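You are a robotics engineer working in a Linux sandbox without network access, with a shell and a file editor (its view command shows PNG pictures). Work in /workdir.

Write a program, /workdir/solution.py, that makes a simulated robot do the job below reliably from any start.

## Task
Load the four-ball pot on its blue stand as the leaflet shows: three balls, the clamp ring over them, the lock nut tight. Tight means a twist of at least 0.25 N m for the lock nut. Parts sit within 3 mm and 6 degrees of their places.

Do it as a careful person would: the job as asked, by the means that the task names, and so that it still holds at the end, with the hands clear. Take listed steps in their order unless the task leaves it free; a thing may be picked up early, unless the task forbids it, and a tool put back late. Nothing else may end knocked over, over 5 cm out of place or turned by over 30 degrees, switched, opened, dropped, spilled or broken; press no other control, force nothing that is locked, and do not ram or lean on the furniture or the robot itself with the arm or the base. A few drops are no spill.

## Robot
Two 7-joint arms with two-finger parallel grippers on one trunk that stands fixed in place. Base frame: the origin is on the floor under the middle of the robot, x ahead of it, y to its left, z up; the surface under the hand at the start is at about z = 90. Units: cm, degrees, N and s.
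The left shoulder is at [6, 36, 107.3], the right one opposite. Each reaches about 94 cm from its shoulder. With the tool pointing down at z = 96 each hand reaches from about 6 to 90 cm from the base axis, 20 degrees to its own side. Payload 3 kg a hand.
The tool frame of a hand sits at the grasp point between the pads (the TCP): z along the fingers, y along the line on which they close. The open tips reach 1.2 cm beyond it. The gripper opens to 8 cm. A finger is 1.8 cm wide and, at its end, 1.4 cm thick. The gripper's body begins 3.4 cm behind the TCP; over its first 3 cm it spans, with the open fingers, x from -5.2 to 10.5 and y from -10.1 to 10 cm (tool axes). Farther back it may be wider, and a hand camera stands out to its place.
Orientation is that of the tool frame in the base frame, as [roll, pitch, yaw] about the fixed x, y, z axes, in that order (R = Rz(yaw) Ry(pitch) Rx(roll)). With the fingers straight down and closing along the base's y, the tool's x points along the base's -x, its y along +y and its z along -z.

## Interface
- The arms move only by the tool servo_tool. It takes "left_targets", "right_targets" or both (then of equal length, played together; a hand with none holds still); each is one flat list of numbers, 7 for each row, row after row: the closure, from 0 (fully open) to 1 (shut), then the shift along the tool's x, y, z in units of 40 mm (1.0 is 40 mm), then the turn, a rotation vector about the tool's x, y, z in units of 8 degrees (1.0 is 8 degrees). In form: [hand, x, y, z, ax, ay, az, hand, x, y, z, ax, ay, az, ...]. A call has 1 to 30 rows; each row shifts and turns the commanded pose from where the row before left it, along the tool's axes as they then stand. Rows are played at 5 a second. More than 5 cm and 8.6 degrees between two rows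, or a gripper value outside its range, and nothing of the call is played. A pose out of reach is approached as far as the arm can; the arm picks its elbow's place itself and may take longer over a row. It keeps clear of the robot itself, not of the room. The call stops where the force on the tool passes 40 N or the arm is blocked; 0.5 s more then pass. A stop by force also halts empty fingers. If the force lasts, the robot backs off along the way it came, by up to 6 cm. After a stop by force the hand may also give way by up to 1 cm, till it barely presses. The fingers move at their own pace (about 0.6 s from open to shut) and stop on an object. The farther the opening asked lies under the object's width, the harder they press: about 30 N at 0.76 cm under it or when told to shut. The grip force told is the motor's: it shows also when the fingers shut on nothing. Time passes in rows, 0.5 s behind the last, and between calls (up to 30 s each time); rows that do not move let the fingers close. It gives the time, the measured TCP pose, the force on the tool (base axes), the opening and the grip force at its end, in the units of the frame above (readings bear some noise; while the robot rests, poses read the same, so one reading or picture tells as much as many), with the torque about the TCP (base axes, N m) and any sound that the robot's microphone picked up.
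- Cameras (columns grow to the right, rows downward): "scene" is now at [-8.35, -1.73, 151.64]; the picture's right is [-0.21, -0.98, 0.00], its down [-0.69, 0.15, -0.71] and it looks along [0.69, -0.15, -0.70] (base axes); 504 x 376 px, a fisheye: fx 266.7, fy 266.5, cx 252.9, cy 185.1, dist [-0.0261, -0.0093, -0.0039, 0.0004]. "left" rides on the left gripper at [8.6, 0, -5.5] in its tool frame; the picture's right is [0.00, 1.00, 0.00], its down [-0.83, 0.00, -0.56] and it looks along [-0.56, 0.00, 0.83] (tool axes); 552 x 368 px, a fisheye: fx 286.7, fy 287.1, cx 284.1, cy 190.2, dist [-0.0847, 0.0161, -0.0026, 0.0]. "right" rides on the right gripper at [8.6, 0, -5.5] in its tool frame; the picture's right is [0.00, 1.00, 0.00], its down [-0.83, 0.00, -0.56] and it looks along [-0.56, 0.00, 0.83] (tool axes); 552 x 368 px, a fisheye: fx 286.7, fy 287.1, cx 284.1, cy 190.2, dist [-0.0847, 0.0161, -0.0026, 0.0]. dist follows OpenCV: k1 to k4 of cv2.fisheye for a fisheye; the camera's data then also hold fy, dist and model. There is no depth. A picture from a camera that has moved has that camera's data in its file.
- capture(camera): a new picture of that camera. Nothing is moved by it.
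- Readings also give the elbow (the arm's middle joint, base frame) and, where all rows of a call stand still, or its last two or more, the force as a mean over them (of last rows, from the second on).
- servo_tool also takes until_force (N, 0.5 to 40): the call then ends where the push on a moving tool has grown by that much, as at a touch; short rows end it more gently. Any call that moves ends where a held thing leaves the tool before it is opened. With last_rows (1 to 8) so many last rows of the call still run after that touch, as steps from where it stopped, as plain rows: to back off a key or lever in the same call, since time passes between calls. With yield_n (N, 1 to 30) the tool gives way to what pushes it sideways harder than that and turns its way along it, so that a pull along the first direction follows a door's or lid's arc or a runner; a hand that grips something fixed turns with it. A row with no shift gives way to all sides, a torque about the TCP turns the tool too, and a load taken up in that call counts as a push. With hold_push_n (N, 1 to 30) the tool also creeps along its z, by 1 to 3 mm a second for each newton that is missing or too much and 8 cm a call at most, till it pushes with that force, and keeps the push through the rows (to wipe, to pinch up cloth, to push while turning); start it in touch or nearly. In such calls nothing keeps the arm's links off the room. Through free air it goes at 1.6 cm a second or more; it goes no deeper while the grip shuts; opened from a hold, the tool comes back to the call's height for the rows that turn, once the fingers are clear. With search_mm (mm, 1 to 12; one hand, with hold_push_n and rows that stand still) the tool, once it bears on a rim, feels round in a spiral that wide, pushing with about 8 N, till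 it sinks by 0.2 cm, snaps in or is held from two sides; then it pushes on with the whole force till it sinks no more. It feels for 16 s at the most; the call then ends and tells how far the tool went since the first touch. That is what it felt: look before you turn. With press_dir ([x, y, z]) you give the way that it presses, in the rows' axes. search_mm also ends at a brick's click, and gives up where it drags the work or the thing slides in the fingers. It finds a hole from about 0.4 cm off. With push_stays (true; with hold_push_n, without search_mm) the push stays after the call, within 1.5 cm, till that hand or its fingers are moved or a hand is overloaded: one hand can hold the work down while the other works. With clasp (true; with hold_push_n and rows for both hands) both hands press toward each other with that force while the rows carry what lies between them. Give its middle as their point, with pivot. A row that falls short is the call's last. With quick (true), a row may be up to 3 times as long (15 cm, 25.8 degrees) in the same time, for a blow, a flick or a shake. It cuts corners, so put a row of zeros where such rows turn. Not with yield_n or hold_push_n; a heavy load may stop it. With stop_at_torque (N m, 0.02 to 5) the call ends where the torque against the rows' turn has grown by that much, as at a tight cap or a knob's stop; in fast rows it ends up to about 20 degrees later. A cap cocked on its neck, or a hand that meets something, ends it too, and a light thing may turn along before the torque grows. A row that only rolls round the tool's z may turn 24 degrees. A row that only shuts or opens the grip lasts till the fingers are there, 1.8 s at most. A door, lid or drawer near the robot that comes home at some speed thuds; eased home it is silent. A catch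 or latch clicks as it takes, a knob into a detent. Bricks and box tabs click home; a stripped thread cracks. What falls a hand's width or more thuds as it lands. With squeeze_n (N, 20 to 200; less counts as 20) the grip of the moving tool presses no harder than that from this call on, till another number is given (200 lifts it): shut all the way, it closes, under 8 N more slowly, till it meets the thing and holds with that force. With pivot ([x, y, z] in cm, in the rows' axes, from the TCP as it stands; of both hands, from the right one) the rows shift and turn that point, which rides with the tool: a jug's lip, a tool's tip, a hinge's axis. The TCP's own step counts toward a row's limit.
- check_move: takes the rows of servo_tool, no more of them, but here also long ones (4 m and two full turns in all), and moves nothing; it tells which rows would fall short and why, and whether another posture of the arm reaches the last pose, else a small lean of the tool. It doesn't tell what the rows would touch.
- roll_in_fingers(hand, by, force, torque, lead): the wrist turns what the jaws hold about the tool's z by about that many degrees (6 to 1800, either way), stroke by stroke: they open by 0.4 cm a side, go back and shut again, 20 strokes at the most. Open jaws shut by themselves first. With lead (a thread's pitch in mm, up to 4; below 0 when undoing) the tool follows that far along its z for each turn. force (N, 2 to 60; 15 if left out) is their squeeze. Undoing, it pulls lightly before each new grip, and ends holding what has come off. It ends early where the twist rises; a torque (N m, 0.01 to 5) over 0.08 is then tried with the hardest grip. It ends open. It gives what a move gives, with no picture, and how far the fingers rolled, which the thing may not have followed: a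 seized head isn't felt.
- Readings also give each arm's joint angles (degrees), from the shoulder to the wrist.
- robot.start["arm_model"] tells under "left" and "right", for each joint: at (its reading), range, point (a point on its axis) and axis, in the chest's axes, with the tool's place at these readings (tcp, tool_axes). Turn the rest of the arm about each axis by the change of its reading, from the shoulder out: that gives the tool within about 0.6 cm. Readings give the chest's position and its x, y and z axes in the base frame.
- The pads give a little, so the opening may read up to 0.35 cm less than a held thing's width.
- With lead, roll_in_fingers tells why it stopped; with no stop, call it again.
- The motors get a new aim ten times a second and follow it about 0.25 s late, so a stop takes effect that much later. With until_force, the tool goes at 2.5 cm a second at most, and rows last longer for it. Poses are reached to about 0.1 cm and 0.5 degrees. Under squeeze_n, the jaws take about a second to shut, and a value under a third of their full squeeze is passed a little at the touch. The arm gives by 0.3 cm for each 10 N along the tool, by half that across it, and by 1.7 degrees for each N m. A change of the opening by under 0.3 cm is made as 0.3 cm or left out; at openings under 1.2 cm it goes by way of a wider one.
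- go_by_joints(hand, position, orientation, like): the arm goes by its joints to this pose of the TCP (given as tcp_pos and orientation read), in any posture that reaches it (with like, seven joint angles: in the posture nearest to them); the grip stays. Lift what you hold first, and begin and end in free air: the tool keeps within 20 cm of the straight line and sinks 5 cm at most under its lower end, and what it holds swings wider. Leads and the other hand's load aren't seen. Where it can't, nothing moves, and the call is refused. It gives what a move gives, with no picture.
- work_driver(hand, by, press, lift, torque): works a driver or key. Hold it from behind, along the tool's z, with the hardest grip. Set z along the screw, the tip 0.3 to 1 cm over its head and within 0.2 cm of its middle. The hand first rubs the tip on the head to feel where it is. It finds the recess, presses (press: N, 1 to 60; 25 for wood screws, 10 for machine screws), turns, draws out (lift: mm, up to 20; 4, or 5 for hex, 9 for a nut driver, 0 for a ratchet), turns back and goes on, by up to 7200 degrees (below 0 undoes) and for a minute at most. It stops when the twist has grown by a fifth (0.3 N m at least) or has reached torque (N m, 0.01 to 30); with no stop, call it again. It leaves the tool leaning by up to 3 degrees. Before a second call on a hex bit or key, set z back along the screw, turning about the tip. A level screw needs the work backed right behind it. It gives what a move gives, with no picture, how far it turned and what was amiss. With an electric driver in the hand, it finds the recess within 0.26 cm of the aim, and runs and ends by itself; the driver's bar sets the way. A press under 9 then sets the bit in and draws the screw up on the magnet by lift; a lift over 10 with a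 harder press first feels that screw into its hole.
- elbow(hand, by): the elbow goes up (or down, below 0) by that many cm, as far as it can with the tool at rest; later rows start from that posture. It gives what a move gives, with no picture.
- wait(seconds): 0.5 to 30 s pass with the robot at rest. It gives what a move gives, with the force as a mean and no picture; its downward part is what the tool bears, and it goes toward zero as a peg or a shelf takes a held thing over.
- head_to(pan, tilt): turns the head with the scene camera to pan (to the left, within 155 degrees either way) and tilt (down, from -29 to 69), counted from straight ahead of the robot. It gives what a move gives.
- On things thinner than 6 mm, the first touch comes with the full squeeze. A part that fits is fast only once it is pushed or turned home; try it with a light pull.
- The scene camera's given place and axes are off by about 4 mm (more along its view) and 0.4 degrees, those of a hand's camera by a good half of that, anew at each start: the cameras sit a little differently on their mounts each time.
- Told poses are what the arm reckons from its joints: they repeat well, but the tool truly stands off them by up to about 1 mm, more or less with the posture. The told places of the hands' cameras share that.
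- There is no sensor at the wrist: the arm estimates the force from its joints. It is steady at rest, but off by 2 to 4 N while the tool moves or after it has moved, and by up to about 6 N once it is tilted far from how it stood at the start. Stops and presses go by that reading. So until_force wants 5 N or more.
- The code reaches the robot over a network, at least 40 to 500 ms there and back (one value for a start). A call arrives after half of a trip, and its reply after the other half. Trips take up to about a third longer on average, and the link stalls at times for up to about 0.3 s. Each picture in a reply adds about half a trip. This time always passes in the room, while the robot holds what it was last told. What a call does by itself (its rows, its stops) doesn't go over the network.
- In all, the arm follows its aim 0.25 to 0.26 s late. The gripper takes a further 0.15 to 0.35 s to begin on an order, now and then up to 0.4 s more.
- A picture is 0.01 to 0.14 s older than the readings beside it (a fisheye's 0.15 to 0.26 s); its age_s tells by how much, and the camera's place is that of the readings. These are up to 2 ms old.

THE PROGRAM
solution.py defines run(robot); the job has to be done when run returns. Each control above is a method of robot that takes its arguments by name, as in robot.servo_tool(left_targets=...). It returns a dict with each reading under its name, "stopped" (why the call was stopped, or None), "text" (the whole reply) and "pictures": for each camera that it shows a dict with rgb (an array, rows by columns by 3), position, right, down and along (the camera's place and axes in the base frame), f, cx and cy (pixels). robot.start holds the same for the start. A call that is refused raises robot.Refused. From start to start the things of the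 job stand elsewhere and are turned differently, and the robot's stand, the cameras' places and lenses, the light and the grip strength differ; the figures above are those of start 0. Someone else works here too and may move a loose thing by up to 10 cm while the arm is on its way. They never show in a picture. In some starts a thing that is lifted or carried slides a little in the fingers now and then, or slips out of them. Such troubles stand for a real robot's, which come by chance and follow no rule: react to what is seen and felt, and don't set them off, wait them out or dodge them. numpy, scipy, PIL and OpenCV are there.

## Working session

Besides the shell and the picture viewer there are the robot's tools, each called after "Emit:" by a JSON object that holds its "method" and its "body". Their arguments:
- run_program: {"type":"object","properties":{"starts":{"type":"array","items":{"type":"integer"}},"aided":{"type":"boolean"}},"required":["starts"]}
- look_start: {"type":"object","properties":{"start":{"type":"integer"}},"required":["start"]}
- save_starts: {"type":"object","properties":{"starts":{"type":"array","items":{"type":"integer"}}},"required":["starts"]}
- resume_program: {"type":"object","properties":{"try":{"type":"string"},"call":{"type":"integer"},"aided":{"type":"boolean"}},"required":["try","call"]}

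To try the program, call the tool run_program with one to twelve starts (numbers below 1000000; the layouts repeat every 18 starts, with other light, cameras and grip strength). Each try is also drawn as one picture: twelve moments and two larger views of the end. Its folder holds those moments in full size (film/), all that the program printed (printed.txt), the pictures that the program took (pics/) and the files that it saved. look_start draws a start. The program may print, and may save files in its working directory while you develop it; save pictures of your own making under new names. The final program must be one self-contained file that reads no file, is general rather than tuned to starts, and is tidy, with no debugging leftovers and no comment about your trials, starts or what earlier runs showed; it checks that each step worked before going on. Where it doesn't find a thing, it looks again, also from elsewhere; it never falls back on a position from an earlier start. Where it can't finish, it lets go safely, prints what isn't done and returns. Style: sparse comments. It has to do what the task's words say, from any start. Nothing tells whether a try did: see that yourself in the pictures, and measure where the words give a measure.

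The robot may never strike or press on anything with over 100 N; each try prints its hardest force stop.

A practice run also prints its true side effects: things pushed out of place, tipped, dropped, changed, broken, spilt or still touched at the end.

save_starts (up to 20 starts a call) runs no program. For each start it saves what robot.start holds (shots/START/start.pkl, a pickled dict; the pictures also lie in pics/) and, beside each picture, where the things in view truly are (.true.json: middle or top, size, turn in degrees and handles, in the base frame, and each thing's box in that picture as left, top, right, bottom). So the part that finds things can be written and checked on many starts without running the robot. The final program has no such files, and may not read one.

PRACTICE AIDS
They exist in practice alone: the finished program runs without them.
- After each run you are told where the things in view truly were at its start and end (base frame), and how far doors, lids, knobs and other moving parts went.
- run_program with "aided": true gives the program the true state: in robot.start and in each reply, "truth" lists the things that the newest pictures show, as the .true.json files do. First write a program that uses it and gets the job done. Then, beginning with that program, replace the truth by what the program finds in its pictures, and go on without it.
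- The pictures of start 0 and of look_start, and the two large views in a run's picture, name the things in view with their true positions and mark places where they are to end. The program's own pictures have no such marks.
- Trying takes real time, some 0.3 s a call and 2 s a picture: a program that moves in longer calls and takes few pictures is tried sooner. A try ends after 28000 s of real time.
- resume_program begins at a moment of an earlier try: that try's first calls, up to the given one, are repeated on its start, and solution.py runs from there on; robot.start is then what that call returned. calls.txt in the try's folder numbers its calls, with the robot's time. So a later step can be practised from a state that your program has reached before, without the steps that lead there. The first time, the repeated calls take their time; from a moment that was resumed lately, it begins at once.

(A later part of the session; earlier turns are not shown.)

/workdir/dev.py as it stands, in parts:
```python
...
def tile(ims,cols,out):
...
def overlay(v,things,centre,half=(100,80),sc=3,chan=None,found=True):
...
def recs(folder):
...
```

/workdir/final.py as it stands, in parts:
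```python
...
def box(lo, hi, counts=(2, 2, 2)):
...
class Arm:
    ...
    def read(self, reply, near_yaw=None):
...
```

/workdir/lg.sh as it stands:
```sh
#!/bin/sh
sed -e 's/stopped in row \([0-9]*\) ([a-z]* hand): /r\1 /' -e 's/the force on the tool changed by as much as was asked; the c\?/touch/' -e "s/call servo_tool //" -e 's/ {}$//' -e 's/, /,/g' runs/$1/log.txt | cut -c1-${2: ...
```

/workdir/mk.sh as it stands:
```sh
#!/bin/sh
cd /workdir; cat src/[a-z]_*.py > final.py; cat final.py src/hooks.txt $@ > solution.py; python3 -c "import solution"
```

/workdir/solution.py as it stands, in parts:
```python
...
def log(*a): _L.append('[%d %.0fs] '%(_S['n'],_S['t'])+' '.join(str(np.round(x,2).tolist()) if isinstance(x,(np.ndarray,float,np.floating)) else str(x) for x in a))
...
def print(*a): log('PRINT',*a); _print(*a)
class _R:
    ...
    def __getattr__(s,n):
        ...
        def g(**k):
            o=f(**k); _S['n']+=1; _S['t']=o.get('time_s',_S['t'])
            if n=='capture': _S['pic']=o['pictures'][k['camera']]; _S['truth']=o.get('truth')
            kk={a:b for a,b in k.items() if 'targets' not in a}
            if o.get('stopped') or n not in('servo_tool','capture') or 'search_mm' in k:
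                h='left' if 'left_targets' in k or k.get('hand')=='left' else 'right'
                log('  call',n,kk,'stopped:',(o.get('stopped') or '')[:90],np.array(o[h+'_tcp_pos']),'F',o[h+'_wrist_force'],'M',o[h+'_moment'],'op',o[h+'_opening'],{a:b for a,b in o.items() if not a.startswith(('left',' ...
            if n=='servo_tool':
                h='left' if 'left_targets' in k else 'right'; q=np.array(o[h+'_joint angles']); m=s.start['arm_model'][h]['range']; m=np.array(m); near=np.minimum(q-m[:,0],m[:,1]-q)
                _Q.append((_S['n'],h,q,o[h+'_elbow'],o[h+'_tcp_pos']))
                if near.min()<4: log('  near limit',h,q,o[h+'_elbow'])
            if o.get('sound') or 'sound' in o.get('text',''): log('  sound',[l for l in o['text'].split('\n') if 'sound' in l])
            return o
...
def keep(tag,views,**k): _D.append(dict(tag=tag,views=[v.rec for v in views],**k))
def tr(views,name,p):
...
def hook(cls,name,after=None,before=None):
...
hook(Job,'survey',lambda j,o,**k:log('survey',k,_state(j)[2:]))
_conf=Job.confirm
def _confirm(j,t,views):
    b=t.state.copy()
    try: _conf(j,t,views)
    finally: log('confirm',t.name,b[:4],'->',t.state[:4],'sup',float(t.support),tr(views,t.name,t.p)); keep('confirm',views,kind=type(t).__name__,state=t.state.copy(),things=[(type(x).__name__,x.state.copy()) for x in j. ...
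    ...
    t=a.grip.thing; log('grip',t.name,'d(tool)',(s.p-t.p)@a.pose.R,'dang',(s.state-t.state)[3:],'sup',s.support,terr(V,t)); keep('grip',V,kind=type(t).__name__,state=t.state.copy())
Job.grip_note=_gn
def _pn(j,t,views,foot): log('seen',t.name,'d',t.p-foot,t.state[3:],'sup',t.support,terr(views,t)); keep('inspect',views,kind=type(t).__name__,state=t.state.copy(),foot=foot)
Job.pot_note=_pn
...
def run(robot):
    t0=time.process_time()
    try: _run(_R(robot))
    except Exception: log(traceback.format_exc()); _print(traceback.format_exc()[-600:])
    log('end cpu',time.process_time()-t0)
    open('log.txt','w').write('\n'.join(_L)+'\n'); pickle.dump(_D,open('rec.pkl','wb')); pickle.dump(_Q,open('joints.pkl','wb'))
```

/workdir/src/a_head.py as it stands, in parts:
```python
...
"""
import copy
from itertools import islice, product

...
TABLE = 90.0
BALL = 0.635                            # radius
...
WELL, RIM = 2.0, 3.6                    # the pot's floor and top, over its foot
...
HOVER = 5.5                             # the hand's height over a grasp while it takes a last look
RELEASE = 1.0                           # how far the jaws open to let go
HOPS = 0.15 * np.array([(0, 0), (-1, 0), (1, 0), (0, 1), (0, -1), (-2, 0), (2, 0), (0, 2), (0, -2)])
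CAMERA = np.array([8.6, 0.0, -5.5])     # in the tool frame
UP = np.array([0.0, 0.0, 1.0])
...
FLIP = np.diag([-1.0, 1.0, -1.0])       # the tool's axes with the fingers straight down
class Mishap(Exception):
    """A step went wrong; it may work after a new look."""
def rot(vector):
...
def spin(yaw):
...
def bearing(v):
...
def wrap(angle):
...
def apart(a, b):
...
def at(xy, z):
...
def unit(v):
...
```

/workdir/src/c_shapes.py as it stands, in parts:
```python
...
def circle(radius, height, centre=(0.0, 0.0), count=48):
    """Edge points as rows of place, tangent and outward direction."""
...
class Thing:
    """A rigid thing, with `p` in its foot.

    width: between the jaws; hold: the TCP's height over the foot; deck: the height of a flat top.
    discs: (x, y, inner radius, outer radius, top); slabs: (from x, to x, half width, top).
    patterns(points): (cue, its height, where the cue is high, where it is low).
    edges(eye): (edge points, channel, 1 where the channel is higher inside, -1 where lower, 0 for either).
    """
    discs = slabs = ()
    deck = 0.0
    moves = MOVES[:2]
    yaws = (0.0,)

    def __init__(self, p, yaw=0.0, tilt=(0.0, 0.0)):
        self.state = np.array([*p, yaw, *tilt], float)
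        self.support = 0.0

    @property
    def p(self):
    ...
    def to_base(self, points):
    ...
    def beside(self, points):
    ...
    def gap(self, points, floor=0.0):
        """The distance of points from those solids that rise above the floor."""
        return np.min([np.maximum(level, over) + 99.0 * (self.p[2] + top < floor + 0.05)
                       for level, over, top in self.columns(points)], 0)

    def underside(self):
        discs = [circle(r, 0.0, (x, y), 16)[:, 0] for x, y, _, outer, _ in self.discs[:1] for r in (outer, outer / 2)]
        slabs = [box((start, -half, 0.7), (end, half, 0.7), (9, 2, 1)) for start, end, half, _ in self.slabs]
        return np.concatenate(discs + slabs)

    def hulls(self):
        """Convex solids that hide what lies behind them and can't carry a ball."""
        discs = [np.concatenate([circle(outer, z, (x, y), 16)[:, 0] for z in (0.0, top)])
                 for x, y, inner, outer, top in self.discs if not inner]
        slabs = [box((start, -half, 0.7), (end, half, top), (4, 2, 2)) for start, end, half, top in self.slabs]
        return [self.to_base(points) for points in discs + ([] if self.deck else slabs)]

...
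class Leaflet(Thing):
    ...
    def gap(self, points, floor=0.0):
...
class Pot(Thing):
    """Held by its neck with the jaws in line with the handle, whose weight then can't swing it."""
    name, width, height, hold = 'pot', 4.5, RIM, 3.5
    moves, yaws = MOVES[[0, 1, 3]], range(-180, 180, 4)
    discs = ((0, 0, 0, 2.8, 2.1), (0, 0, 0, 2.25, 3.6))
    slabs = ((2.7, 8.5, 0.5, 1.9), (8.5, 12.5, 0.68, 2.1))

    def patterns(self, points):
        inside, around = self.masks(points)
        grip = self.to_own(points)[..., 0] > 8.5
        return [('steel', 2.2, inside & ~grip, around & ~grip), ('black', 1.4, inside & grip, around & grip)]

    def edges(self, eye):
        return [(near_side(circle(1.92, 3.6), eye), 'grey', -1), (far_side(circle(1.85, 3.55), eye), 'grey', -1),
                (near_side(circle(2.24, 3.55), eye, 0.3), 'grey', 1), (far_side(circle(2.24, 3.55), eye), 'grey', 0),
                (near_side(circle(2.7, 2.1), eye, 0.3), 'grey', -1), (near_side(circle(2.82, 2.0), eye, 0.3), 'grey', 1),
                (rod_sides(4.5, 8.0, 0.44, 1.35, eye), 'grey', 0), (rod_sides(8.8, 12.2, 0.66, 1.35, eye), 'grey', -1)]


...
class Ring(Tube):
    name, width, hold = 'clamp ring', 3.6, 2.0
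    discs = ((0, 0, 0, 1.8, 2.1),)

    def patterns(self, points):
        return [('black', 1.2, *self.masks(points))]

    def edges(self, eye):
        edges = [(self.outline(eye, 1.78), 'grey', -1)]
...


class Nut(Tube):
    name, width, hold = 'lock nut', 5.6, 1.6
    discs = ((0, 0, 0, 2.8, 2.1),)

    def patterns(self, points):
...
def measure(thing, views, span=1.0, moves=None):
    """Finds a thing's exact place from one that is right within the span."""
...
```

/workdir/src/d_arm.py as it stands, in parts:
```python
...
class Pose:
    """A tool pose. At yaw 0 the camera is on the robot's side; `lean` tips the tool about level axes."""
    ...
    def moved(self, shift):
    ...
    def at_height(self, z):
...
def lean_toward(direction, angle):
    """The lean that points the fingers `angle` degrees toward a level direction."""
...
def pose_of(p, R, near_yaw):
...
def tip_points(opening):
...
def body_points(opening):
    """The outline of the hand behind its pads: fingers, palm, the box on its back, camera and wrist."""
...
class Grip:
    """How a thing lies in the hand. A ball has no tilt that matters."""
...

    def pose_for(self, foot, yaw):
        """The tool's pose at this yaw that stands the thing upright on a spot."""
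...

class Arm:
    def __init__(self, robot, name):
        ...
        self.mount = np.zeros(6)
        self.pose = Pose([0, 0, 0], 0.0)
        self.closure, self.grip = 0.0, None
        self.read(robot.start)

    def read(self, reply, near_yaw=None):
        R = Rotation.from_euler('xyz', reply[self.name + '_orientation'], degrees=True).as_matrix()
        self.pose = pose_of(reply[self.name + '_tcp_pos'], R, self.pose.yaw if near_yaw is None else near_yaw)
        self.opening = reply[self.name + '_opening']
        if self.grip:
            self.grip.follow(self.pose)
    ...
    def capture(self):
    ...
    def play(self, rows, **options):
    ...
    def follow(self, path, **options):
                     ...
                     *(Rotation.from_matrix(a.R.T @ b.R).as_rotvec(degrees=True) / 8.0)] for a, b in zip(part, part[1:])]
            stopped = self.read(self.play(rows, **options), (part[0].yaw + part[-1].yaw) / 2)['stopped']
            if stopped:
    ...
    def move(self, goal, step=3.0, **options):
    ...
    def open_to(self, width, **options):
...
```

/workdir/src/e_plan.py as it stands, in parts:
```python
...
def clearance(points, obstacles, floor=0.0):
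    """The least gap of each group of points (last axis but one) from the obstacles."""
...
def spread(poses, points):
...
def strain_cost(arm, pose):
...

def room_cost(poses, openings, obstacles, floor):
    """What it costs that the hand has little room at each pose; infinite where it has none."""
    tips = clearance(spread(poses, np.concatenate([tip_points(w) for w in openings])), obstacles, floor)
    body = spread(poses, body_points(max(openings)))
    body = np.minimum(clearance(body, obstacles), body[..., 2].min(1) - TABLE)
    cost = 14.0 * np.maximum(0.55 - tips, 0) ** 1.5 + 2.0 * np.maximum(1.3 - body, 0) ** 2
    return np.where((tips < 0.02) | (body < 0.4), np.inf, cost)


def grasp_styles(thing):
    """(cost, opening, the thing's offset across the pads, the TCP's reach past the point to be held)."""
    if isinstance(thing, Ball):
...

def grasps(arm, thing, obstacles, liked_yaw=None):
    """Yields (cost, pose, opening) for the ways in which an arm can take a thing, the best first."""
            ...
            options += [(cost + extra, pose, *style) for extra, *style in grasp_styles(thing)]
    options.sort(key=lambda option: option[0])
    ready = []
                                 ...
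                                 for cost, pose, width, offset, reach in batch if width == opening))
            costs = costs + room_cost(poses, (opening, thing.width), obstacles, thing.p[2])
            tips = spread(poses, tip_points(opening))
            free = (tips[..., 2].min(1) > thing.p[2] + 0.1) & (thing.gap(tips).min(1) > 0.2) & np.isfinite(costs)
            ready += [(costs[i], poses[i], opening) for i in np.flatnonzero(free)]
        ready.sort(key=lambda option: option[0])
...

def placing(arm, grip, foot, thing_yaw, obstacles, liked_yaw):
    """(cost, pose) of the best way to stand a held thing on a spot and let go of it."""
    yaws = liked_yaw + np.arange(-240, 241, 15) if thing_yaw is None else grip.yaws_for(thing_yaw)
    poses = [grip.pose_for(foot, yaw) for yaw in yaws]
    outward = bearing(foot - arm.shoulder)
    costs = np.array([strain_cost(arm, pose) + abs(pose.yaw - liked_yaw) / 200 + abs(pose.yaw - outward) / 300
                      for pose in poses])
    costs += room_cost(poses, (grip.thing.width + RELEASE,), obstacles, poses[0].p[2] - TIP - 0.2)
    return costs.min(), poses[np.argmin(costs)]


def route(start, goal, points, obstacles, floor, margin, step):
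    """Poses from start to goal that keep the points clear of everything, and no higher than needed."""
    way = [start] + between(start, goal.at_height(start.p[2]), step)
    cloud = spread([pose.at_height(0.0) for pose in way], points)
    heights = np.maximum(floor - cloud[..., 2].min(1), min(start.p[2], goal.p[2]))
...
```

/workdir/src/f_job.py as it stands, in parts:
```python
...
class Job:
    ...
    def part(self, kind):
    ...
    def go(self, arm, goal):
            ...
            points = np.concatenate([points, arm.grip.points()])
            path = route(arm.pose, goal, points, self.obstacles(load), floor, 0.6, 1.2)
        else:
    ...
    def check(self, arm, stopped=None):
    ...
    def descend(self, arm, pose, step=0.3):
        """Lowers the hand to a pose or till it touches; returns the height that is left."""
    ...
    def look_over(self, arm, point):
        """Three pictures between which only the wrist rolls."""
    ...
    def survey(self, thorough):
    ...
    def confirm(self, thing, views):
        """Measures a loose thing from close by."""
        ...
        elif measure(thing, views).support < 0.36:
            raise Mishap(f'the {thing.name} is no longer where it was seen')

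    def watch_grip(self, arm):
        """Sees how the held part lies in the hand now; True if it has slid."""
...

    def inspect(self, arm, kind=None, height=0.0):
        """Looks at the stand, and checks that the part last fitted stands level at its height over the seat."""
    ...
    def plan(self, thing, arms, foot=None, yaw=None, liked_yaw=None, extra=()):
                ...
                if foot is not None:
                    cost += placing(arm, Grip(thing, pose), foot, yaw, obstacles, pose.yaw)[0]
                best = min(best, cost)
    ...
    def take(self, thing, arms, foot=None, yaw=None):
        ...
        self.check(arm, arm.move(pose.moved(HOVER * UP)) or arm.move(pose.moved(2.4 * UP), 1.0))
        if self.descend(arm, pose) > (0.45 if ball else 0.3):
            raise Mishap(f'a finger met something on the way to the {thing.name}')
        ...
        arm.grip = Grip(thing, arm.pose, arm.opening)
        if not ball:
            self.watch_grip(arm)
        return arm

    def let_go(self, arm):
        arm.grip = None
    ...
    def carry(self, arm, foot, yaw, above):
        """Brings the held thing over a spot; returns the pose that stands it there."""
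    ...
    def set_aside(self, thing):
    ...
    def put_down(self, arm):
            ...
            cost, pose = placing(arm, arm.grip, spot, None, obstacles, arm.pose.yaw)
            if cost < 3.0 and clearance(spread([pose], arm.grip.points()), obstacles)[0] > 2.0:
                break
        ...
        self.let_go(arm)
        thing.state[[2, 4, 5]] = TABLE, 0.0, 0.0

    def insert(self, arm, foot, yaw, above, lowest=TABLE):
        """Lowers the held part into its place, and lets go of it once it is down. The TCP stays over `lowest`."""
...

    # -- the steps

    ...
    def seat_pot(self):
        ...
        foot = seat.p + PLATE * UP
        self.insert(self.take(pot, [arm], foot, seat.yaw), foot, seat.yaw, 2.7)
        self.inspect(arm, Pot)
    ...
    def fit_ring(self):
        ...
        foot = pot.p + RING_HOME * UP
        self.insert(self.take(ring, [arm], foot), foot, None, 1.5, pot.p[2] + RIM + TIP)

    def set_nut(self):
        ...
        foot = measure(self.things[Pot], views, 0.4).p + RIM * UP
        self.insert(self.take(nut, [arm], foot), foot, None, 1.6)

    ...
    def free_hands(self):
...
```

```bash
cd /workdir && for s in 4 5 7 8 10 11 12 14 15 16 17 23; do echo -n "$s: "; python3 - $s <<'E'
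import sys,re
L=open(f'/workdir/runs/020_start{sys.argv[1]}/log.txt').read().split('\n'); o=''; on=False
for l in L:
    if ' took ' in l and 'ball' not in l: on=True; o+=' | '+l.split('took ')[1].split(' [')[0].replace('clamp ','').replace('lock ','')[:6]
    elif on and ' descend ' in l: o+=' %.2f'%(float(re.search(r'left (\S+)',l)[1])-.4)
    elif 'let go' in l or 'PRINT' in l: on=False
print(o)
E
done; echo; for s in 4 5 7 8 10 11 12 14 15 16 17 23; do ./lg.sh 020_start$s 175 | grep -E "seen (clamp|lock)" | sed 's/.*seen//; s/TRUE-own.*//; s/clamp //; s/lock //' | tr '\n' '|'; echo; done
```

```text
4:  | pot ri 0.23 | pot le 0.44 0.07 | ring r 0.20 | ring l 0.80 0.01 | nut le -0.02
5:  | pot ri 0.03 | ring l 0.18 | ring l 0.66 0.04 | nut ri 0.00
7:  | pot le 0.01 | ring l 0.20 | ring l 0.00 | nut le 0.03
8:  | pot le | pot le -0.01 | ring l 0.19 | ring l | ring r 0.01 | nut ri 0.13
10:  | pot le 0.03 | ring r 0.23 | ring r 0.10 | nut ri -0.03
11:  | pot ri -0.01 | ring l 0.17 | ring l 0.04 | nut ri 0.00
12:  | pot le 0.00 | ring r 0.12 | ring r | ring l 0.18 | ring r 0.08 | nut ri 0.03
14:  | pot ri | pot ri -0.02 | ring l | ring l 0.19 | ring l 0.07 | nut ri 0.01
15:  | pot le 0.01 | ring l 0.18 | ring l 0.03 | nut ri 0.00
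16:  | pot ri 0.02 | ring r 0.95 0.05 | nut ri 0.00
17:  | pot le 0.39 1.96 0.40 0.72 0.39 1.99 1.97 0.98 0.74 | pot le 0.00 | ring l 0.16 | ring l 0.10 | nut le 0.09
23:  | pot ri 0.02 | ring l 0.19 | ring l 0.68 0.02 | nut ri 0.01

 ring d [0.07,0.09,-0.09] [-95.24,-0.07,-0.08] sup 0.48 | nut d [0.11,-0.01,-0.11] [-90.57,-0.54,0.0] sup 0.58 | nut d [0.12,-0.08,-0.15] [-91.07,-0.74,-0.75] sup 0.6 |
 ring d [0.1,-0.06,0.01] [-82.77,0.05,-0.37] sup 0.61 | nut d [0.11,-0.03,-0.05] [-93.11,0.05,-0.17] sup 0.7 | nut d [0.1,0.03,-0.18] [-89.47,0.74,-0.28] sup 0.59 |
 ring d [0.05,0.0,0.01] [-90.67,-0.46,0.06] sup 0.55 | nut d [0.02,-0.06,-0.02] [-90.11,0.82,0.18] sup 0.63 | nut d [0.03,-0.02,0.02] [-90.04,0.18,0.32] sup 0.77 |
 ring d [-0.01,0.02,0.06] [-76.32,-0.14,-0.88] sup 0.44 | nut d [0.05,0.13,-0.04] [-90.86,0.38,0.91] sup 0.41 | nut d [0.03,0.07,-0.0] [-83.64,0.68,1.03] sup 0.48 |
 ring d [-0.13,0.03,0.29] [-93.12,-3.4,-1.39] sup 0.41 | ring d [-0.14,0.02,0.17] [-80.53,-0.22,-0.52] sup 0.6 | nut d [-0.12,0.1,0.18] [-80.41,-0.1,0.21] sup 0.48 | nut d [0.04,-0.09,0.11] [-81.43,0.04,0.26] sup 0.47 |
 ring d [-0.16,0.14,0.06] [-100.5,0.56,0.83] sup 0.62 | nut d [-0.1,0.03,-0.04] [-89.9,0.25,0.4] sup 0.77 | nut d [0.08,-0.09,-0.05] [-89.9,0.18,-0.51] sup 0.68 |
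 ring d [-0.11,-0.06,0.16] [-81.55,-1.42,1.12] sup 0.5 | nut d [-0.09,0.03,0.0] [-90.43,-0.4,0.17] sup 0.62 |
 ring d [0.13,0.07,-0.08] [-97.21,-0.21,-1.19] sup 0.49 | nut d [0.09,0.1,-0.1] [-90.2,0.17,-0.16] sup 0.57 | nut d [0.04,-0.01,-0.01] [-90.24,-0.28,-0.02] sup 0.57 |
 ring d [0.08,0.12,0.1] [-99.22,2.72,0.92] sup 0.48 | nut d [-0.02,0.08,0.07] [-95.72,0.08,-0.27] sup 0.69 | nut d [0.04,-0.06,-0.0] [-89.71,0.21,-0.0] sup 0.54 |
 ring d [0.05,0.02,-0.05] [-94.91,1.89,1.85] sup 0.4 | nut d [0.14,-0.01,-0.13] [-94.88,0.28,0.2] sup 0.46 | nut d [0.07,-0.03,-0.16] [-88.74,0.09,0.59] sup 0.41 |
 ring d [0.05,0.14,0.06] [-94.93,0.94,0.23] sup 0.6 | nut d [0.01,0.09,0.03] [-92.19,0.29,0.17] sup 0.79 | nut d [0.06,-0.05,0.02] [-89.66,0.13,0.62] sup 0.78 |
 ring d [0.08,0.11,0.05] [-82.99,1.26,-0.79] sup 0.56 | nut d [0.03,0.17,-0.11] [-89.97,0.44,-0.04] sup 0.73 | nut d [0.05,0.04,0.01] [-89.98,-0.34,0.05] sup 0.73 |
```

```bash
cd /workdir && cat > ed.py <<'E'
def sub(p,a,b):
    p='/workdir/src/'+p; s=open(p).read(); assert s.count(a)==1,(p,s.count(a),a); open(p,'w').write(s.replace(a,b))
def cut(p,a,b,new):
    p='/workdir/src/'+p; s=open(p).read(); i=s.index(a); j=s.index(b,i) if b else len(s); open(p,'w').write(s[:i]+new+s[j:])
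E
python3 - <<'E'
from ed import *
# --- shapes
sub('c_shapes.py',"np.maximum(level, over) + 99.0 *","np.max([level, over, -over - top], 0) + 99.0 *")
cut('c_shapes.py',"    def underside(self):","    def hulls(self):",'''    def outer_points(self):
        discs = [circle(r, z, (x, y), 16)[:, 0] for x, y, _, outer, top in self.discs[:1]
                 for r, z in ((outer / 2, 0.0), (outer, 0.0), (outer, top))]
        slabs = [box((start, -half, 0.7), (end, half, 0.7), (9, 2, 1)) for start, end, half, _ in self.slabs]
        return np.concatenate(discs + slabs)

    def lowest(self):
        return self.to_base(self.outer_points())[:, 2].min()

''')
# --- arm
cut('d_arm.py',"    def pose_for(self, foot, yaw):","class Arm:",'''    def pose_for(self, foot, yaw, most=180.0):
        """The tool's pose at this yaw that stands the thing on a spot, as upright as a lean of `most` allows."""
        if self.lift.any():
            return Pose(foot + self.lift - spin(yaw) @ FLIP @ self.offset, yaw)
        upright = pose_of(foot, self.turn.T, 0.0)
        lean = (spin(yaw - upright.yaw) @ at(upright.lean, 0.0))[:2]
        pose = Pose(foot, yaw, unit(lean) * min(np.linalg.norm(lean), most))
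        return pose.moved(-at(pose.R @ self.offset, (self.points() @ pose.R[2]).min()))

    def yaws_for(self, thing_yaw):
        return wrap(pose_of((0, 0, 0), self.turn.T, 0.0).yaw + thing_yaw) + np.array([-360.0, 0.0, 360.0])

    def points(self):
        if self.lift.any():
            return self.offset + [[0.0, 0.0, BALL]]
        return self.offset + self.thing.outer_points() @ self.turn.T


''')
cut('d_arm.py',"        self.pose = Pose([0, 0, 0], 0.0)","        self.opening = reply",'''        self.closure, self.grip = 0.0, None
        self.read(robot.start)

    def read(self, reply):
        p = np.array(reply[self.name + '_tcp_pos'])
        R = Rotation.from_euler('xyz', reply[self.name + '_orientation'], degrees=True).as_matrix()
        self.pose = pose_of(p, R, bearing(p - self.shoulder) + self.side * reply[self.name + '_joint angles'][6])
''')
sub('d_arm.py',"self.read(self.play(rows, **options), (part[0].yaw + part[-1].yaw) / 2)['stopped']","self.read(self.play(rows, **options))['stopped']")
# --- planning
cut('e_plan.py',"def room_cost(","def grasp_styles(",'''def room_cost(poses, openings, obstacles, floor):
    """What it costs that the hand has little room at each pose; infinite where it has none."""
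    tips = spread(poses, np.concatenate([tip_points(w) for w in openings]))
    low, tips = tips[..., 2].min(1) < floor + 0.1, clearance(tips, obstacles, floor)
    body = spread(poses, body_points(max(openings)))
    body = np.minimum(clearance(body, obstacles), body[..., 2].min(1) - TABLE)
    cost = 14.0 * np.maximum(0.55 - tips, 0) ** 1.5 + 2.0 * np.maximum(1.3 - body, 0) ** 2
    return np.where(low | (tips < 0.02) | (body < 0.4), np.inf, cost)


''')
cut('e_plan.py',"def grasps(","    options.sort(",'''def approaches(thing, first_yaw):
    """Tool poses that bring the jaws square to a thing, at the point by which it is held."""
    if isinstance(thing, Ball):
        point, step = thing.middle, 15.0
    else:
        point, step = thing.to_base((thing.hold if thing.tilt < 135 else thing.height - thing.hold) * UP), 7.5
    pitches = (0, 8, -8, 16, -16, 24, -24, 32) if thing.tilt < TOPPLED else range(-48, 49, 8)
    for yaw, pitch in product(wrap(first_yaw) + np.arange(-420, 421, step), pitches):
        pose = Pose(point, yaw, lean_toward(yaw, pitch))
        if 0 < thing.tilt < TOPPLED:
            pose = pose_of(point, rot([*thing.state[4:], 0.0]) @ pose.R, yaw)
        if thing.tilt < TOPPLED or abs(pose.R[:, 1] @ thing.R[:, 2]) < 0.1:
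            yield pose


def grasps(arm, thing, obstacles, liked_yaw=None):
    """Yields (cost, pose, opening) for the ways in which an arm can take a thing, the best first."""
    outward, axis = bearing(thing.p - arm.shoulder), thing.R[:, 2]
    obstacles = [o for o in obstacles if not isinstance(o, Thing) or o.beside(thing.p) < 18]
    options = []
    for pose in approaches(thing, thing.yaw if isinstance(thing, Pot) else liked_yaw or 0.0):
        slant = np.degrees(np.arccos(np.clip(-pose.R[:, 2] @ axis, -1, 1)))
        cost = strain_cost(arm, pose.moved(0.5 * UP)) + slant * (0.08 if isinstance(thing, Ball) else 0.4)
        cost += abs(pose.yaw - outward) / 200 if liked_yaw is None else min(abs(pose.yaw - liked_yaw) / 30, 1.0)
        if isinstance(thing, Pot):
            askew = abs(abs(wrap(thing.yaw - pose.yaw)) - 90)
            cost += np.inf if askew > 23 else askew / 15
        if np.isfinite(cost):
            eye = pose.p + pose.R @ CAMERA + HOVER * UP
            cost += 3.0 * (clearance(np.linspace(pose.p, eye, 40)[1:20], obstacles) < 0.15)
            options += [(cost + extra, pose, *style) for extra, *style in grasp_styles(thing)]
''')
cut('e_plan.py',"            costs = costs + room_cost(poses","            ready += [",'''            costs = costs + room_cost(poses, (opening, thing.width), obstacles, thing.lowest())
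            free = (thing.gap(spread(poses, tip_points(opening))).min(1) > 0.2) & np.isfinite(costs)
''')
cut('e_plan.py',"def placing(","def route(",'''def placing(arm, grip, foot, thing_yaw, obstacles, liked_yaw):
    """(cost, pose) of the best way to stand a held thing on a spot and let go of it."""
    yaws = liked_yaw + np.arange(-240, 241, 15) if thing_yaw is None else grip.yaws_for(thing_yaw)
    leans = (180,) if grip.lift.any() or grip.turn[2, 2] < -0.9 else (48, 40, 32, 24)
    poses = [grip.pose_for(foot, yaw, most) for most in leans for yaw in yaws]
    outward = bearing(foot - arm.shoulder)
    costs = np.array([strain_cost(arm, pose) + abs(pose.yaw - liked_yaw) / 200 + abs(pose.yaw - outward) / 300
                      for pose in poses])
    costs += room_cost(poses, (grip.thing.width + RELEASE,), obstacles, TABLE)
    lean = np.array([np.linalg.norm(pose.lean) for pose in poses])
    best = np.argmin(costs - 0.3 * lean)
    return costs[best], poses[best]


''')
sub('a_head.py',"HOPS = 0.15 * np.array([(0, 0), (-1, 0), (1, 0), (0, 1), (0, -1), (-2, 0), (2, 0), (0, 2), (0, -2)])\n",
"TOPPLED = 40.0                          # a tilt beyond which a part doesn't count as standing\nHOPS = 0.15 * np.array([(0, 0), (-1, 0), (1, 0), (0, 1), (0, -1), (-2, 0), (2, 0), (0, 2), (0, -2)]) - (0.05, 0.0)\n")
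sub('a_head.py',"import copy\n","")
# --- job
cut('f_job.py',"    def watch_grip(","    def inspect(","")
sub('f_job.py',"""        if not ball:
            self.watch_grip(arm)
""","")
cut('f_job.py',"        if self.descend(arm, pose) > (0.45","    def let_go(",'''        if not ball and apart(thing.p.copy(), self.confirm(thing, [arm.capture()]).p) > 0.5:
            raise Mishap(f'the {thing.name} has just moved')
        if self.descend(arm, pose) > (0.45 if ball else 0.3):
            raise Mishap(f'a finger met something on the way to the {thing.name}')
        arm.open_to(0.0, squeeze_n=20 if ball else 200)
        if abs(arm.opening - thing.width + 0.1) > 0.3:
            arm.open_to(opening)
            raise Mishap(f"the fingers haven't closed on the {thing.name}")
        if not ball:
            measure(thing, [arm.capture()], 0.8)
        jaws = arm.pose.R[:, 1]
        thing.state[:3] -= jaws * ((thing.middle - arm.pose.p) @ jaws)
        arm.grip = Grip(thing, arm.pose, arm.opening)
        return arm

''')
sub('f_job.py',"""            raise Mishap(f'the {thing.name} is no longer where it was seen')
""","""            raise Mishap(f'the {thing.name} is no longer where it was seen')
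        return thing
""")
cut('f_job.py',"    def insert(self","    # -- the steps",'''    def insert(self, arm, foot, yaw, lowest=TABLE):
        """Lowers the held part into its place, and lets go of it once it is down. The TCP stays over `lowest`.

        A part that has slid in the fingers is down early, by no more than its `slack`.
        """
        thing = arm.grip.thing
        over = self.carry(arm, foot + thing.approach * UP, yaw, 0.0)
        down = max(over.p[2] - thing.approach, lowest)
        for hop in HOPS:
            pose = over.moved(spin(over.yaw) @ at(hop, 0.0))
            self.check(arm, arm.move(pose))
            left = self.descend(arm, pose.at_height(down - 0.4), 0.15) - 0.4
            if left < -0.3:
                raise Mishap(f'nothing bears the {thing.name} in its place')
            if left < thing.slack:
                self.let_go(arm)
                self.fitted.add(type(thing))
                return
            self.check(arm, arm.move(pose, 1.0))
        raise Mishap(f"the {thing.name} doesn't go into its place")

''')
sub('f_job.py',"self.insert(self.take(pot, [arm], foot, seat.yaw), foot, seat.yaw, 2.7)","self.insert(self.take(pot, [arm], foot, seat.yaw), foot, seat.yaw)")
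sub('f_job.py',"foot), foot, None, 1.5, pot.p[2]","foot), foot, None, pot.p[2]")
sub('f_job.py',"foot), foot, None, 1.6)","foot), foot, None)")
sub('f_job.py',"cost += placing(arm, Grip(thing, pose), foot, yaw,","cost += placing(arm, Grip(thing, pose), foot + thing.approach * UP, yaw,")
sub('f_job.py',"self.obstacles(load), floor, 0.6, 1.2)","self.obstacles(load), floor, 0.8, 1.2)")
sub('c_shapes.py',"    deck = 0.0\n","    deck = approach = 0.0\n")
sub('c_shapes.py',"'pot', 4.5, RIM, 3.5\n","'pot', 4.5, RIM, 3.5\n    approach, slack = 2.7, 1.1\n")
sub('c_shapes.py',"'clamp ring', 3.6, 2.0\n","'clamp ring', 3.6, 2.0\n    approach, slack = 1.9, 0.45\n")
sub('c_shapes.py',"'lock nut', 5.6, 1.6\n","'lock nut', 5.6, 1.6\n    approach, slack = 1.9, 0.85\n")
sub('f_job.py',"            if cost < 3.0 and clearance(","            if cost < 4.0 and clearance(")
sub('f_job.py',"        thing.state[[2, 4, 5]] = TABLE, 0.0, 0.0\n","        thing.settle()\n")
sub('c_shapes.py',"    def hulls(self):\n        \"\"\"Convex",'''    def settle(self):
        """Lets the thing come to rest on the bench: on its foot, its side or its head."""
        middle, tilt = self.middle, 90.0 * np.searchsorted((55.0, 125.0), self.tilt)
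        self.state[4:] = unit(self.state[4:]) * tilt
        self.state[:3] += middle - self.middle
        self.state[2] += TABLE - self.lowest()

    def hulls(self):
        """Convex''')
sub('hooks.txt',"Job.grip_note=_gn\n","")
sub('hooks.txt',"    try: _conf(j,t,views)","    try: return _conf(j,t,views)")
sub('hooks.txt',"                if near.min()<4:","""                a=_S['job'].arms[h=='right']; pp=np.array(o[h+'_tcp_pos']); ny=bearing(pp-a.shoulder)+a.side*q[6]; _S['dy']=max(_S.get('dy',0),abs(pose_of(pp,Rotation.from_euler('xyz',o[h+'_orientation'],degrees=True).as_matrix(),ny).yaw-ny))
                if near.min()<4:""")
sub('hooks.txt',"_conf=Job.confirm","hook(Job,'__init__',lambda j,o,r:_S.update(job=j))\n_conf=Job.confirm")
sub('hooks.txt',"log('end cpu',time.process_time()-t0)","log('end cpu',time.process_time()-t0,'yaw guess off',_S.get('dy',0))")
E
cat > src/x_flip.txt <<'E'

def flipped(t):
    m=t.middle; a=-t.R[:,2]; ax=np.cross(UP,a); ax=unit(ax) if np.linalg.norm(ax)>1e-6 else np.array([1.,0,0])
    t.state[4:]=ax[:2]*np.degrees(np.arccos(np.clip(a[2],-1,1))); t.state[:3]+=m-t.middle
def _run(robot):
    j=Job(robot); j.survey(False)
    def conf(t,views):
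        measure(t,views); log('conf',t.state,t.support); return t
    j.confirm=conf
    for kind in (Ring,Nut):
        t=j.things[kind]
        for k in range(4):
            if k%2==0: flipped(t)
            try:
                j.set_aside(t)
            except Mishap as m: log('MISHAP',m); j.free_hands()
            arm=min(j.arms,key=lambda a:apart(a.pose.p,t.p))
            V=j.look_over(arm,at(t.middle,TABLE+11)); measure(t,V)
            s=copy.deepcopy(t)
            if k<2: flipped(s)
            keep('lie',V,kind=kind.__name__,state=s.state.copy()); log('LIE',kind.name,k,s.middle,s.tilt,tr(V,kind.name,t.p))
import copy
E
./mk.sh src/x_flip.txt
```

```text
(no output)
```

Emit:
{"method": "run_program", "body": {"starts": [0], "aided": true}}

```text
start 0: the program ran to its end; ended at 57 s after 35 calls; force stops 0; side effects: none; picture: runs/021_start0/film.png
truly, at the start (base frame, cm): ball pot middle [54.4, -27.5, 91.8], turned -13.0 degrees; test ball middle [77.6, 9.0, 90.6], turned 80.0 degrees; test ball middle [73.1, 0.7, 90.6], turned 94.0 degrees; test ball middle [50.0, -17.4, 90.6], turned -1.0 degrees; clamp ring middle [65.9, 12.8, 91.0], turned 10.0 degrees; lock nut middle [50.7, -8.0, 91.0], turned 78.0 degrees; filter funnel middle [66.8, -49.5, 93.7], turned -90.0 degrees; ball rest middle [59.0, 13.0, 91.0], turned -90.0 degrees; yellow membrane cassette middle [57.6, -51.5, 90.5], turned -90.0 degrees; filter funnel middle [66.4, -57.0, 93.7], turned -90.0 degrees; blue membrane cassette middle [57.0, -58.0, 90.5], turned -90.0 degrees; filter funnel middle [66.0, -64.5, 93.7], turned -90.0 degrees; red membrane cassette middle [58.2, -64.5, 90.5], turned -90.0 degrees
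truly, at the end (base frame, cm): ball pot middle [54.4, -27.5, 91.8], turned -13.0 degrees; test ball middle [73.1, 0.7, 90.6], turned 94.0 degrees; test ball middle [50.0, -17.4, 90.6], turned -1.0 degrees; clamp ring middle [65.9, 12.8, 91.0], turned 10.0 degrees; lock nut middle [50.7, -8.0, 91.0], turned 78.0 degrees; ball rest middle [59.0, 13.0, 91.0], turned -90.0 degrees; four-ball pot leaflet middle [95.0, -8.4, 103.3], turned -103.0 degrees; yellow membrane cassette middle [57.6, -51.5, 90.5], turned -90.0 degrees; blue membrane cassette middle [57.0, -58.0, 90.5], turned -90.0 degrees; filter funnel middle [66.8, -49.5, 93.7], turned -90.0 degrees; red membrane cassette middle [58.2, -64.5, 90.5], turned -90.0 degrees; filter funnel middle [66.4, -57.0, 93.7], turned -90.0 degrees; filter funnel middle [66.0, -64.5, 93.7], turned -90.0 degrees
Traceback (most recent call last):
  File "solution.py", line 1378, in run
    try: _run(_R(robot))
         ~~~~^^^^^^^^^^^
  File "solution.py", line 1387, in _run
    j=Job(robot); j.survey(False)
                  ~~~~~~~~^^^^^^^
  File "solution.py", line 1348, in g
    if after: after(s,o,*a,**k)
              ~~~~~^^^^^^^^^^^^
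TypeError: <lambda>() takes 2 positional arguments but 3 were given
```

```bash
cd /workdir && sed -i 's/j.survey(False)/j.survey(thorough=False)/' src/x_flip.txt && ./mk.sh src/x_flip.txt
```

```text
(no output)
```

Emit:
{"method": "run_program", "body": {"starts": [0], "aided": true}}

```text
start 0: the program ran to its end; ended at 367 s after 210 calls; force stops 0; side effects: none; picture: runs/022_start0/film.png
truly, at the start (base frame, cm): ball pot middle [54.4, -27.5, 91.8], turned -13.0 degrees; test ball middle [77.6, 9.0, 90.6], turned 80.0 degrees; test ball middle [73.1, 0.7, 90.6], turned 94.0 degrees; test ball middle [50.0, -17.4, 90.6], turned -1.0 degrees; clamp ring middle [65.9, 12.8, 91.0], turned 10.0 degrees; lock nut middle [50.7, -8.0, 91.0], turned 78.0 degrees; filter funnel middle [66.8, -49.5, 93.7], turned -90.0 degrees; ball rest middle [59.0, 13.0, 91.0], turned -90.0 degrees; yellow membrane cassette middle [57.6, -51.5, 90.5], turned -90.0 degrees; filter funnel middle [66.4, -57.0, 93.7], turned -90.0 degrees; blue membrane cassette middle [57.0, -58.0, 90.5], turned -90.0 degrees; filter funnel middle [66.0, -64.5, 93.7], turned -90.0 degrees; red membrane cassette middle [58.2, -64.5, 90.5], turned -90.0 degrees
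truly, at the end (base frame, cm): ball pot middle [54.4, -27.5, 91.8], turned -13.0 degrees; test ball middle [50.0, -17.4, 90.6], turned -1.0 degrees; clamp ring middle [48.8, 11.4, 91.0], turned 94.0 degrees; lock nut middle [50.6, -9.5, 92.8], turned 150.0 degrees; ball rest middle [59.0, 13.0, 91.0], turned -90.0 degrees; yellow membrane cassette middle [57.6, -51.5, 90.5], turned -90.0 degrees; blue membrane cassette middle [57.0, -58.0, 90.5], turned -90.0 degrees; filter funnel middle [66.8, -49.5, 93.7], turned -90.0 degrees; red membrane cassette middle [58.2, -64.5, 90.5], turned -90.0 degrees; filter funnel middle [66.4, -57.0, 93.7], turned -90.0 degrees; filter funnel middle [66.0, -64.5, 93.7], turned -90.0 degrees; four-ball pot leaflet middle [95.0, -8.4, 103.3], turned -103.0 degrees
```

```bash
cd /workdir && ./lg.sh 022_start0 170 | tail -62 | grep -v "until_force\|conf "
```

```text
[35 57s] survey {'thorough': False} ['nut(50.7,-8.0,90.0 t0 s0.74 l0.90)','rest(59.1,12.9,90.0 t0 s0.79 l0.45)','ring(65.9,12.7,90.0 t0 s0.64 l0.80)','pot(49.7,-26.3,90.0
[46 82s] descend [66.15,12.79,92.0] left -0.02 xy err [-0.07,0.03]
[48 83s] took clamp ring left [66.09,12.87,91.98] yaw 44.73 lean [-33.94,33.94] op 3.51 offset [0.07,-0.0,-0.1]
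[50 92s] descend [48.98,12.06,91.49] left 0.75 xy err [0.14,0.03]
[50 92s] let go clamp ring [49.02,12.03,92.29,-104.57,-50.11,86.3] yaw 29.74
[59 106s] LIE clamp ring 0 [49.67,12.33,91.8] 90.0 TRUE [49.6,12.4,91.8] yaw -60.0 tilt 90 z [89.3,94.3]
[69 122s] descend [50.65,12.82,91.8] left 0.09 xy err [0.01,-0.01]
[71 124s] took clamp ring left [50.65,12.79,91.89] yaw 30.24 lean [-20.06,34.26] op 3.51 offset [1.47,0.0,1.33]
[73 132s] descend [49.35,12.27,91.87] left 0.78 xy err [0.04,0.06]
[73 132s] let go clamp ring [48.93,12.07,90.74,-104.72,-8.73,15.75] yaw 29.86
[82 145s] LIE clamp ring 1 [49.6,12.0,91.05] 180.0 TRUE [49.5,12.1,91.0] yaw -112.0 tilt 180 z [90.0,92.1]
[92 159s] descend [49.42,11.99,92.0] left 0.0 xy err [-0.0,-0.01]
[94 162s] took clamp ring left [49.44,12.0,92.01] yaw -97.16 lean [47.64,-5.9] op 3.55 offset [0.08,-0.0,-0.04]
[96 170s] descend [48.88,11.91,91.54] left 0.58 xy err [0.04,-0.01]
[96 170s] let go clamp ring [48.93,11.99,92.11,-118.81,99.24,-12.3] yaw -97.17
[105 186s] LIE clamp ring 2 [48.97,11.36,91.8] 90.0 TRUE [48.9,11.4,91.8] yaw 172.0 tilt 90 z [89.7,93.9]
[115 199s] descend [48.72,10.33,91.8] left 0.01 xy err [0.07,0.02]
[117 201s] took clamp ring left [48.78,10.36,91.8] yaw -97.38 lean [47.46,-6.45] op 3.51 offset [1.33,-0.01,1.47]
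[119 209s] descend [48.84,11.66,91.67] left 0.65 xy err [0.01,-0.05]
[119 209s] let go clamp ring [48.89,11.95,90.37,-119.26,9.85,-0.99] yaw -97.34
[128 225s] LIE clamp ring 3 [48.9,11.36,91.05] 0.0 TRUE [48.8,11.4,91.0] yaw 94.0 tilt 0 z [90.0,92.1]
[139 244s] descend [50.67,-8.06,91.6] left -0.03 xy err [0.03,0.02]
[141 246s] took lock nut right [50.71,-8.04,91.59] yaw 30.21 lean [-23.92,41.38] op 5.59 offset [0.42,0.0,-0.29]
[143 254s] descend [51.78,-7.74,92.48] left 0.55 xy err [0.13,-0.04]
[143 254s] let go lock nut [51.46,-8.03,93.05,-120.43,-49.83,87.04] yaw 30.09
[152 268s] LIE lock nut 0 [51.29,-8.47,92.78] 90.0 TRUE [49.6,-8.6,91.0] yaw 155.0 tilt 180 z [90.0,92.1]
[161 281s] MISHAP the lock nut has just moved
[169 294s] LIE lock nut 1 [49.25,-9.71,92.78] 90.0 TRUE [49.6,-8.6,91.0] yaw 155.0 tilt 180 z [90.0,92.1]
[179 312s] MISHAP the lock nut has just moved
[187 328s] LIE lock nut 2 [49.66,-7.74,92.78] 90.0 TRUE [49.6,-8.6,91.0] yaw 155.0 tilt 180 z [90.0,92.1]
[197 341s] descend [49.54,-8.68,92.78] left 0.03 xy err [-0.03,0.03]
[199 343s] took lock nut left [49.5,-8.64,92.83] yaw -150.1 lean [24.08,-41.87] op 5.48 offset [1.1,0.0,1.32]
[201 351s] descend [51.21,-8.21,91.57] left 1.7 xy err [-0.02,-0.03]
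[201 351s] let go lock nut [51.31,-8.03,91.57,-90.25,8.43,-4.8] yaw -119.96
[210 367s] LIE lock nut 3 [51.49,-8.17,91.05] 0.0 TRUE [50.6,-9.5,92.8] yaw 150.0 tilt 90 z [88.9,96.7]
[210 367s] end cpu 17.09 yaw guess off 63.46
```

```bash
cd /workdir && cat > t28.py <<'E'
from dev import *
R=[r for r in recs(sys.argv[1]) if r['tag']=='lie']; ims=[]
for k in (0,1,2,4,7):
    r=R[k]
    for v in r['V']:
        t=[x for x in v.truth if x['name']==r['thing'].name][0]
        ims.append(overlay(v,[],t['centre'],(66,62),2,chan=(lambda v:np.clip(v.shade*350+215,0,255)) if r['kind']=='Ring' else None))
tile(ims,5,'v/a.png')
E
python3 t28.py 022_start0
```

```text
(no output)
```

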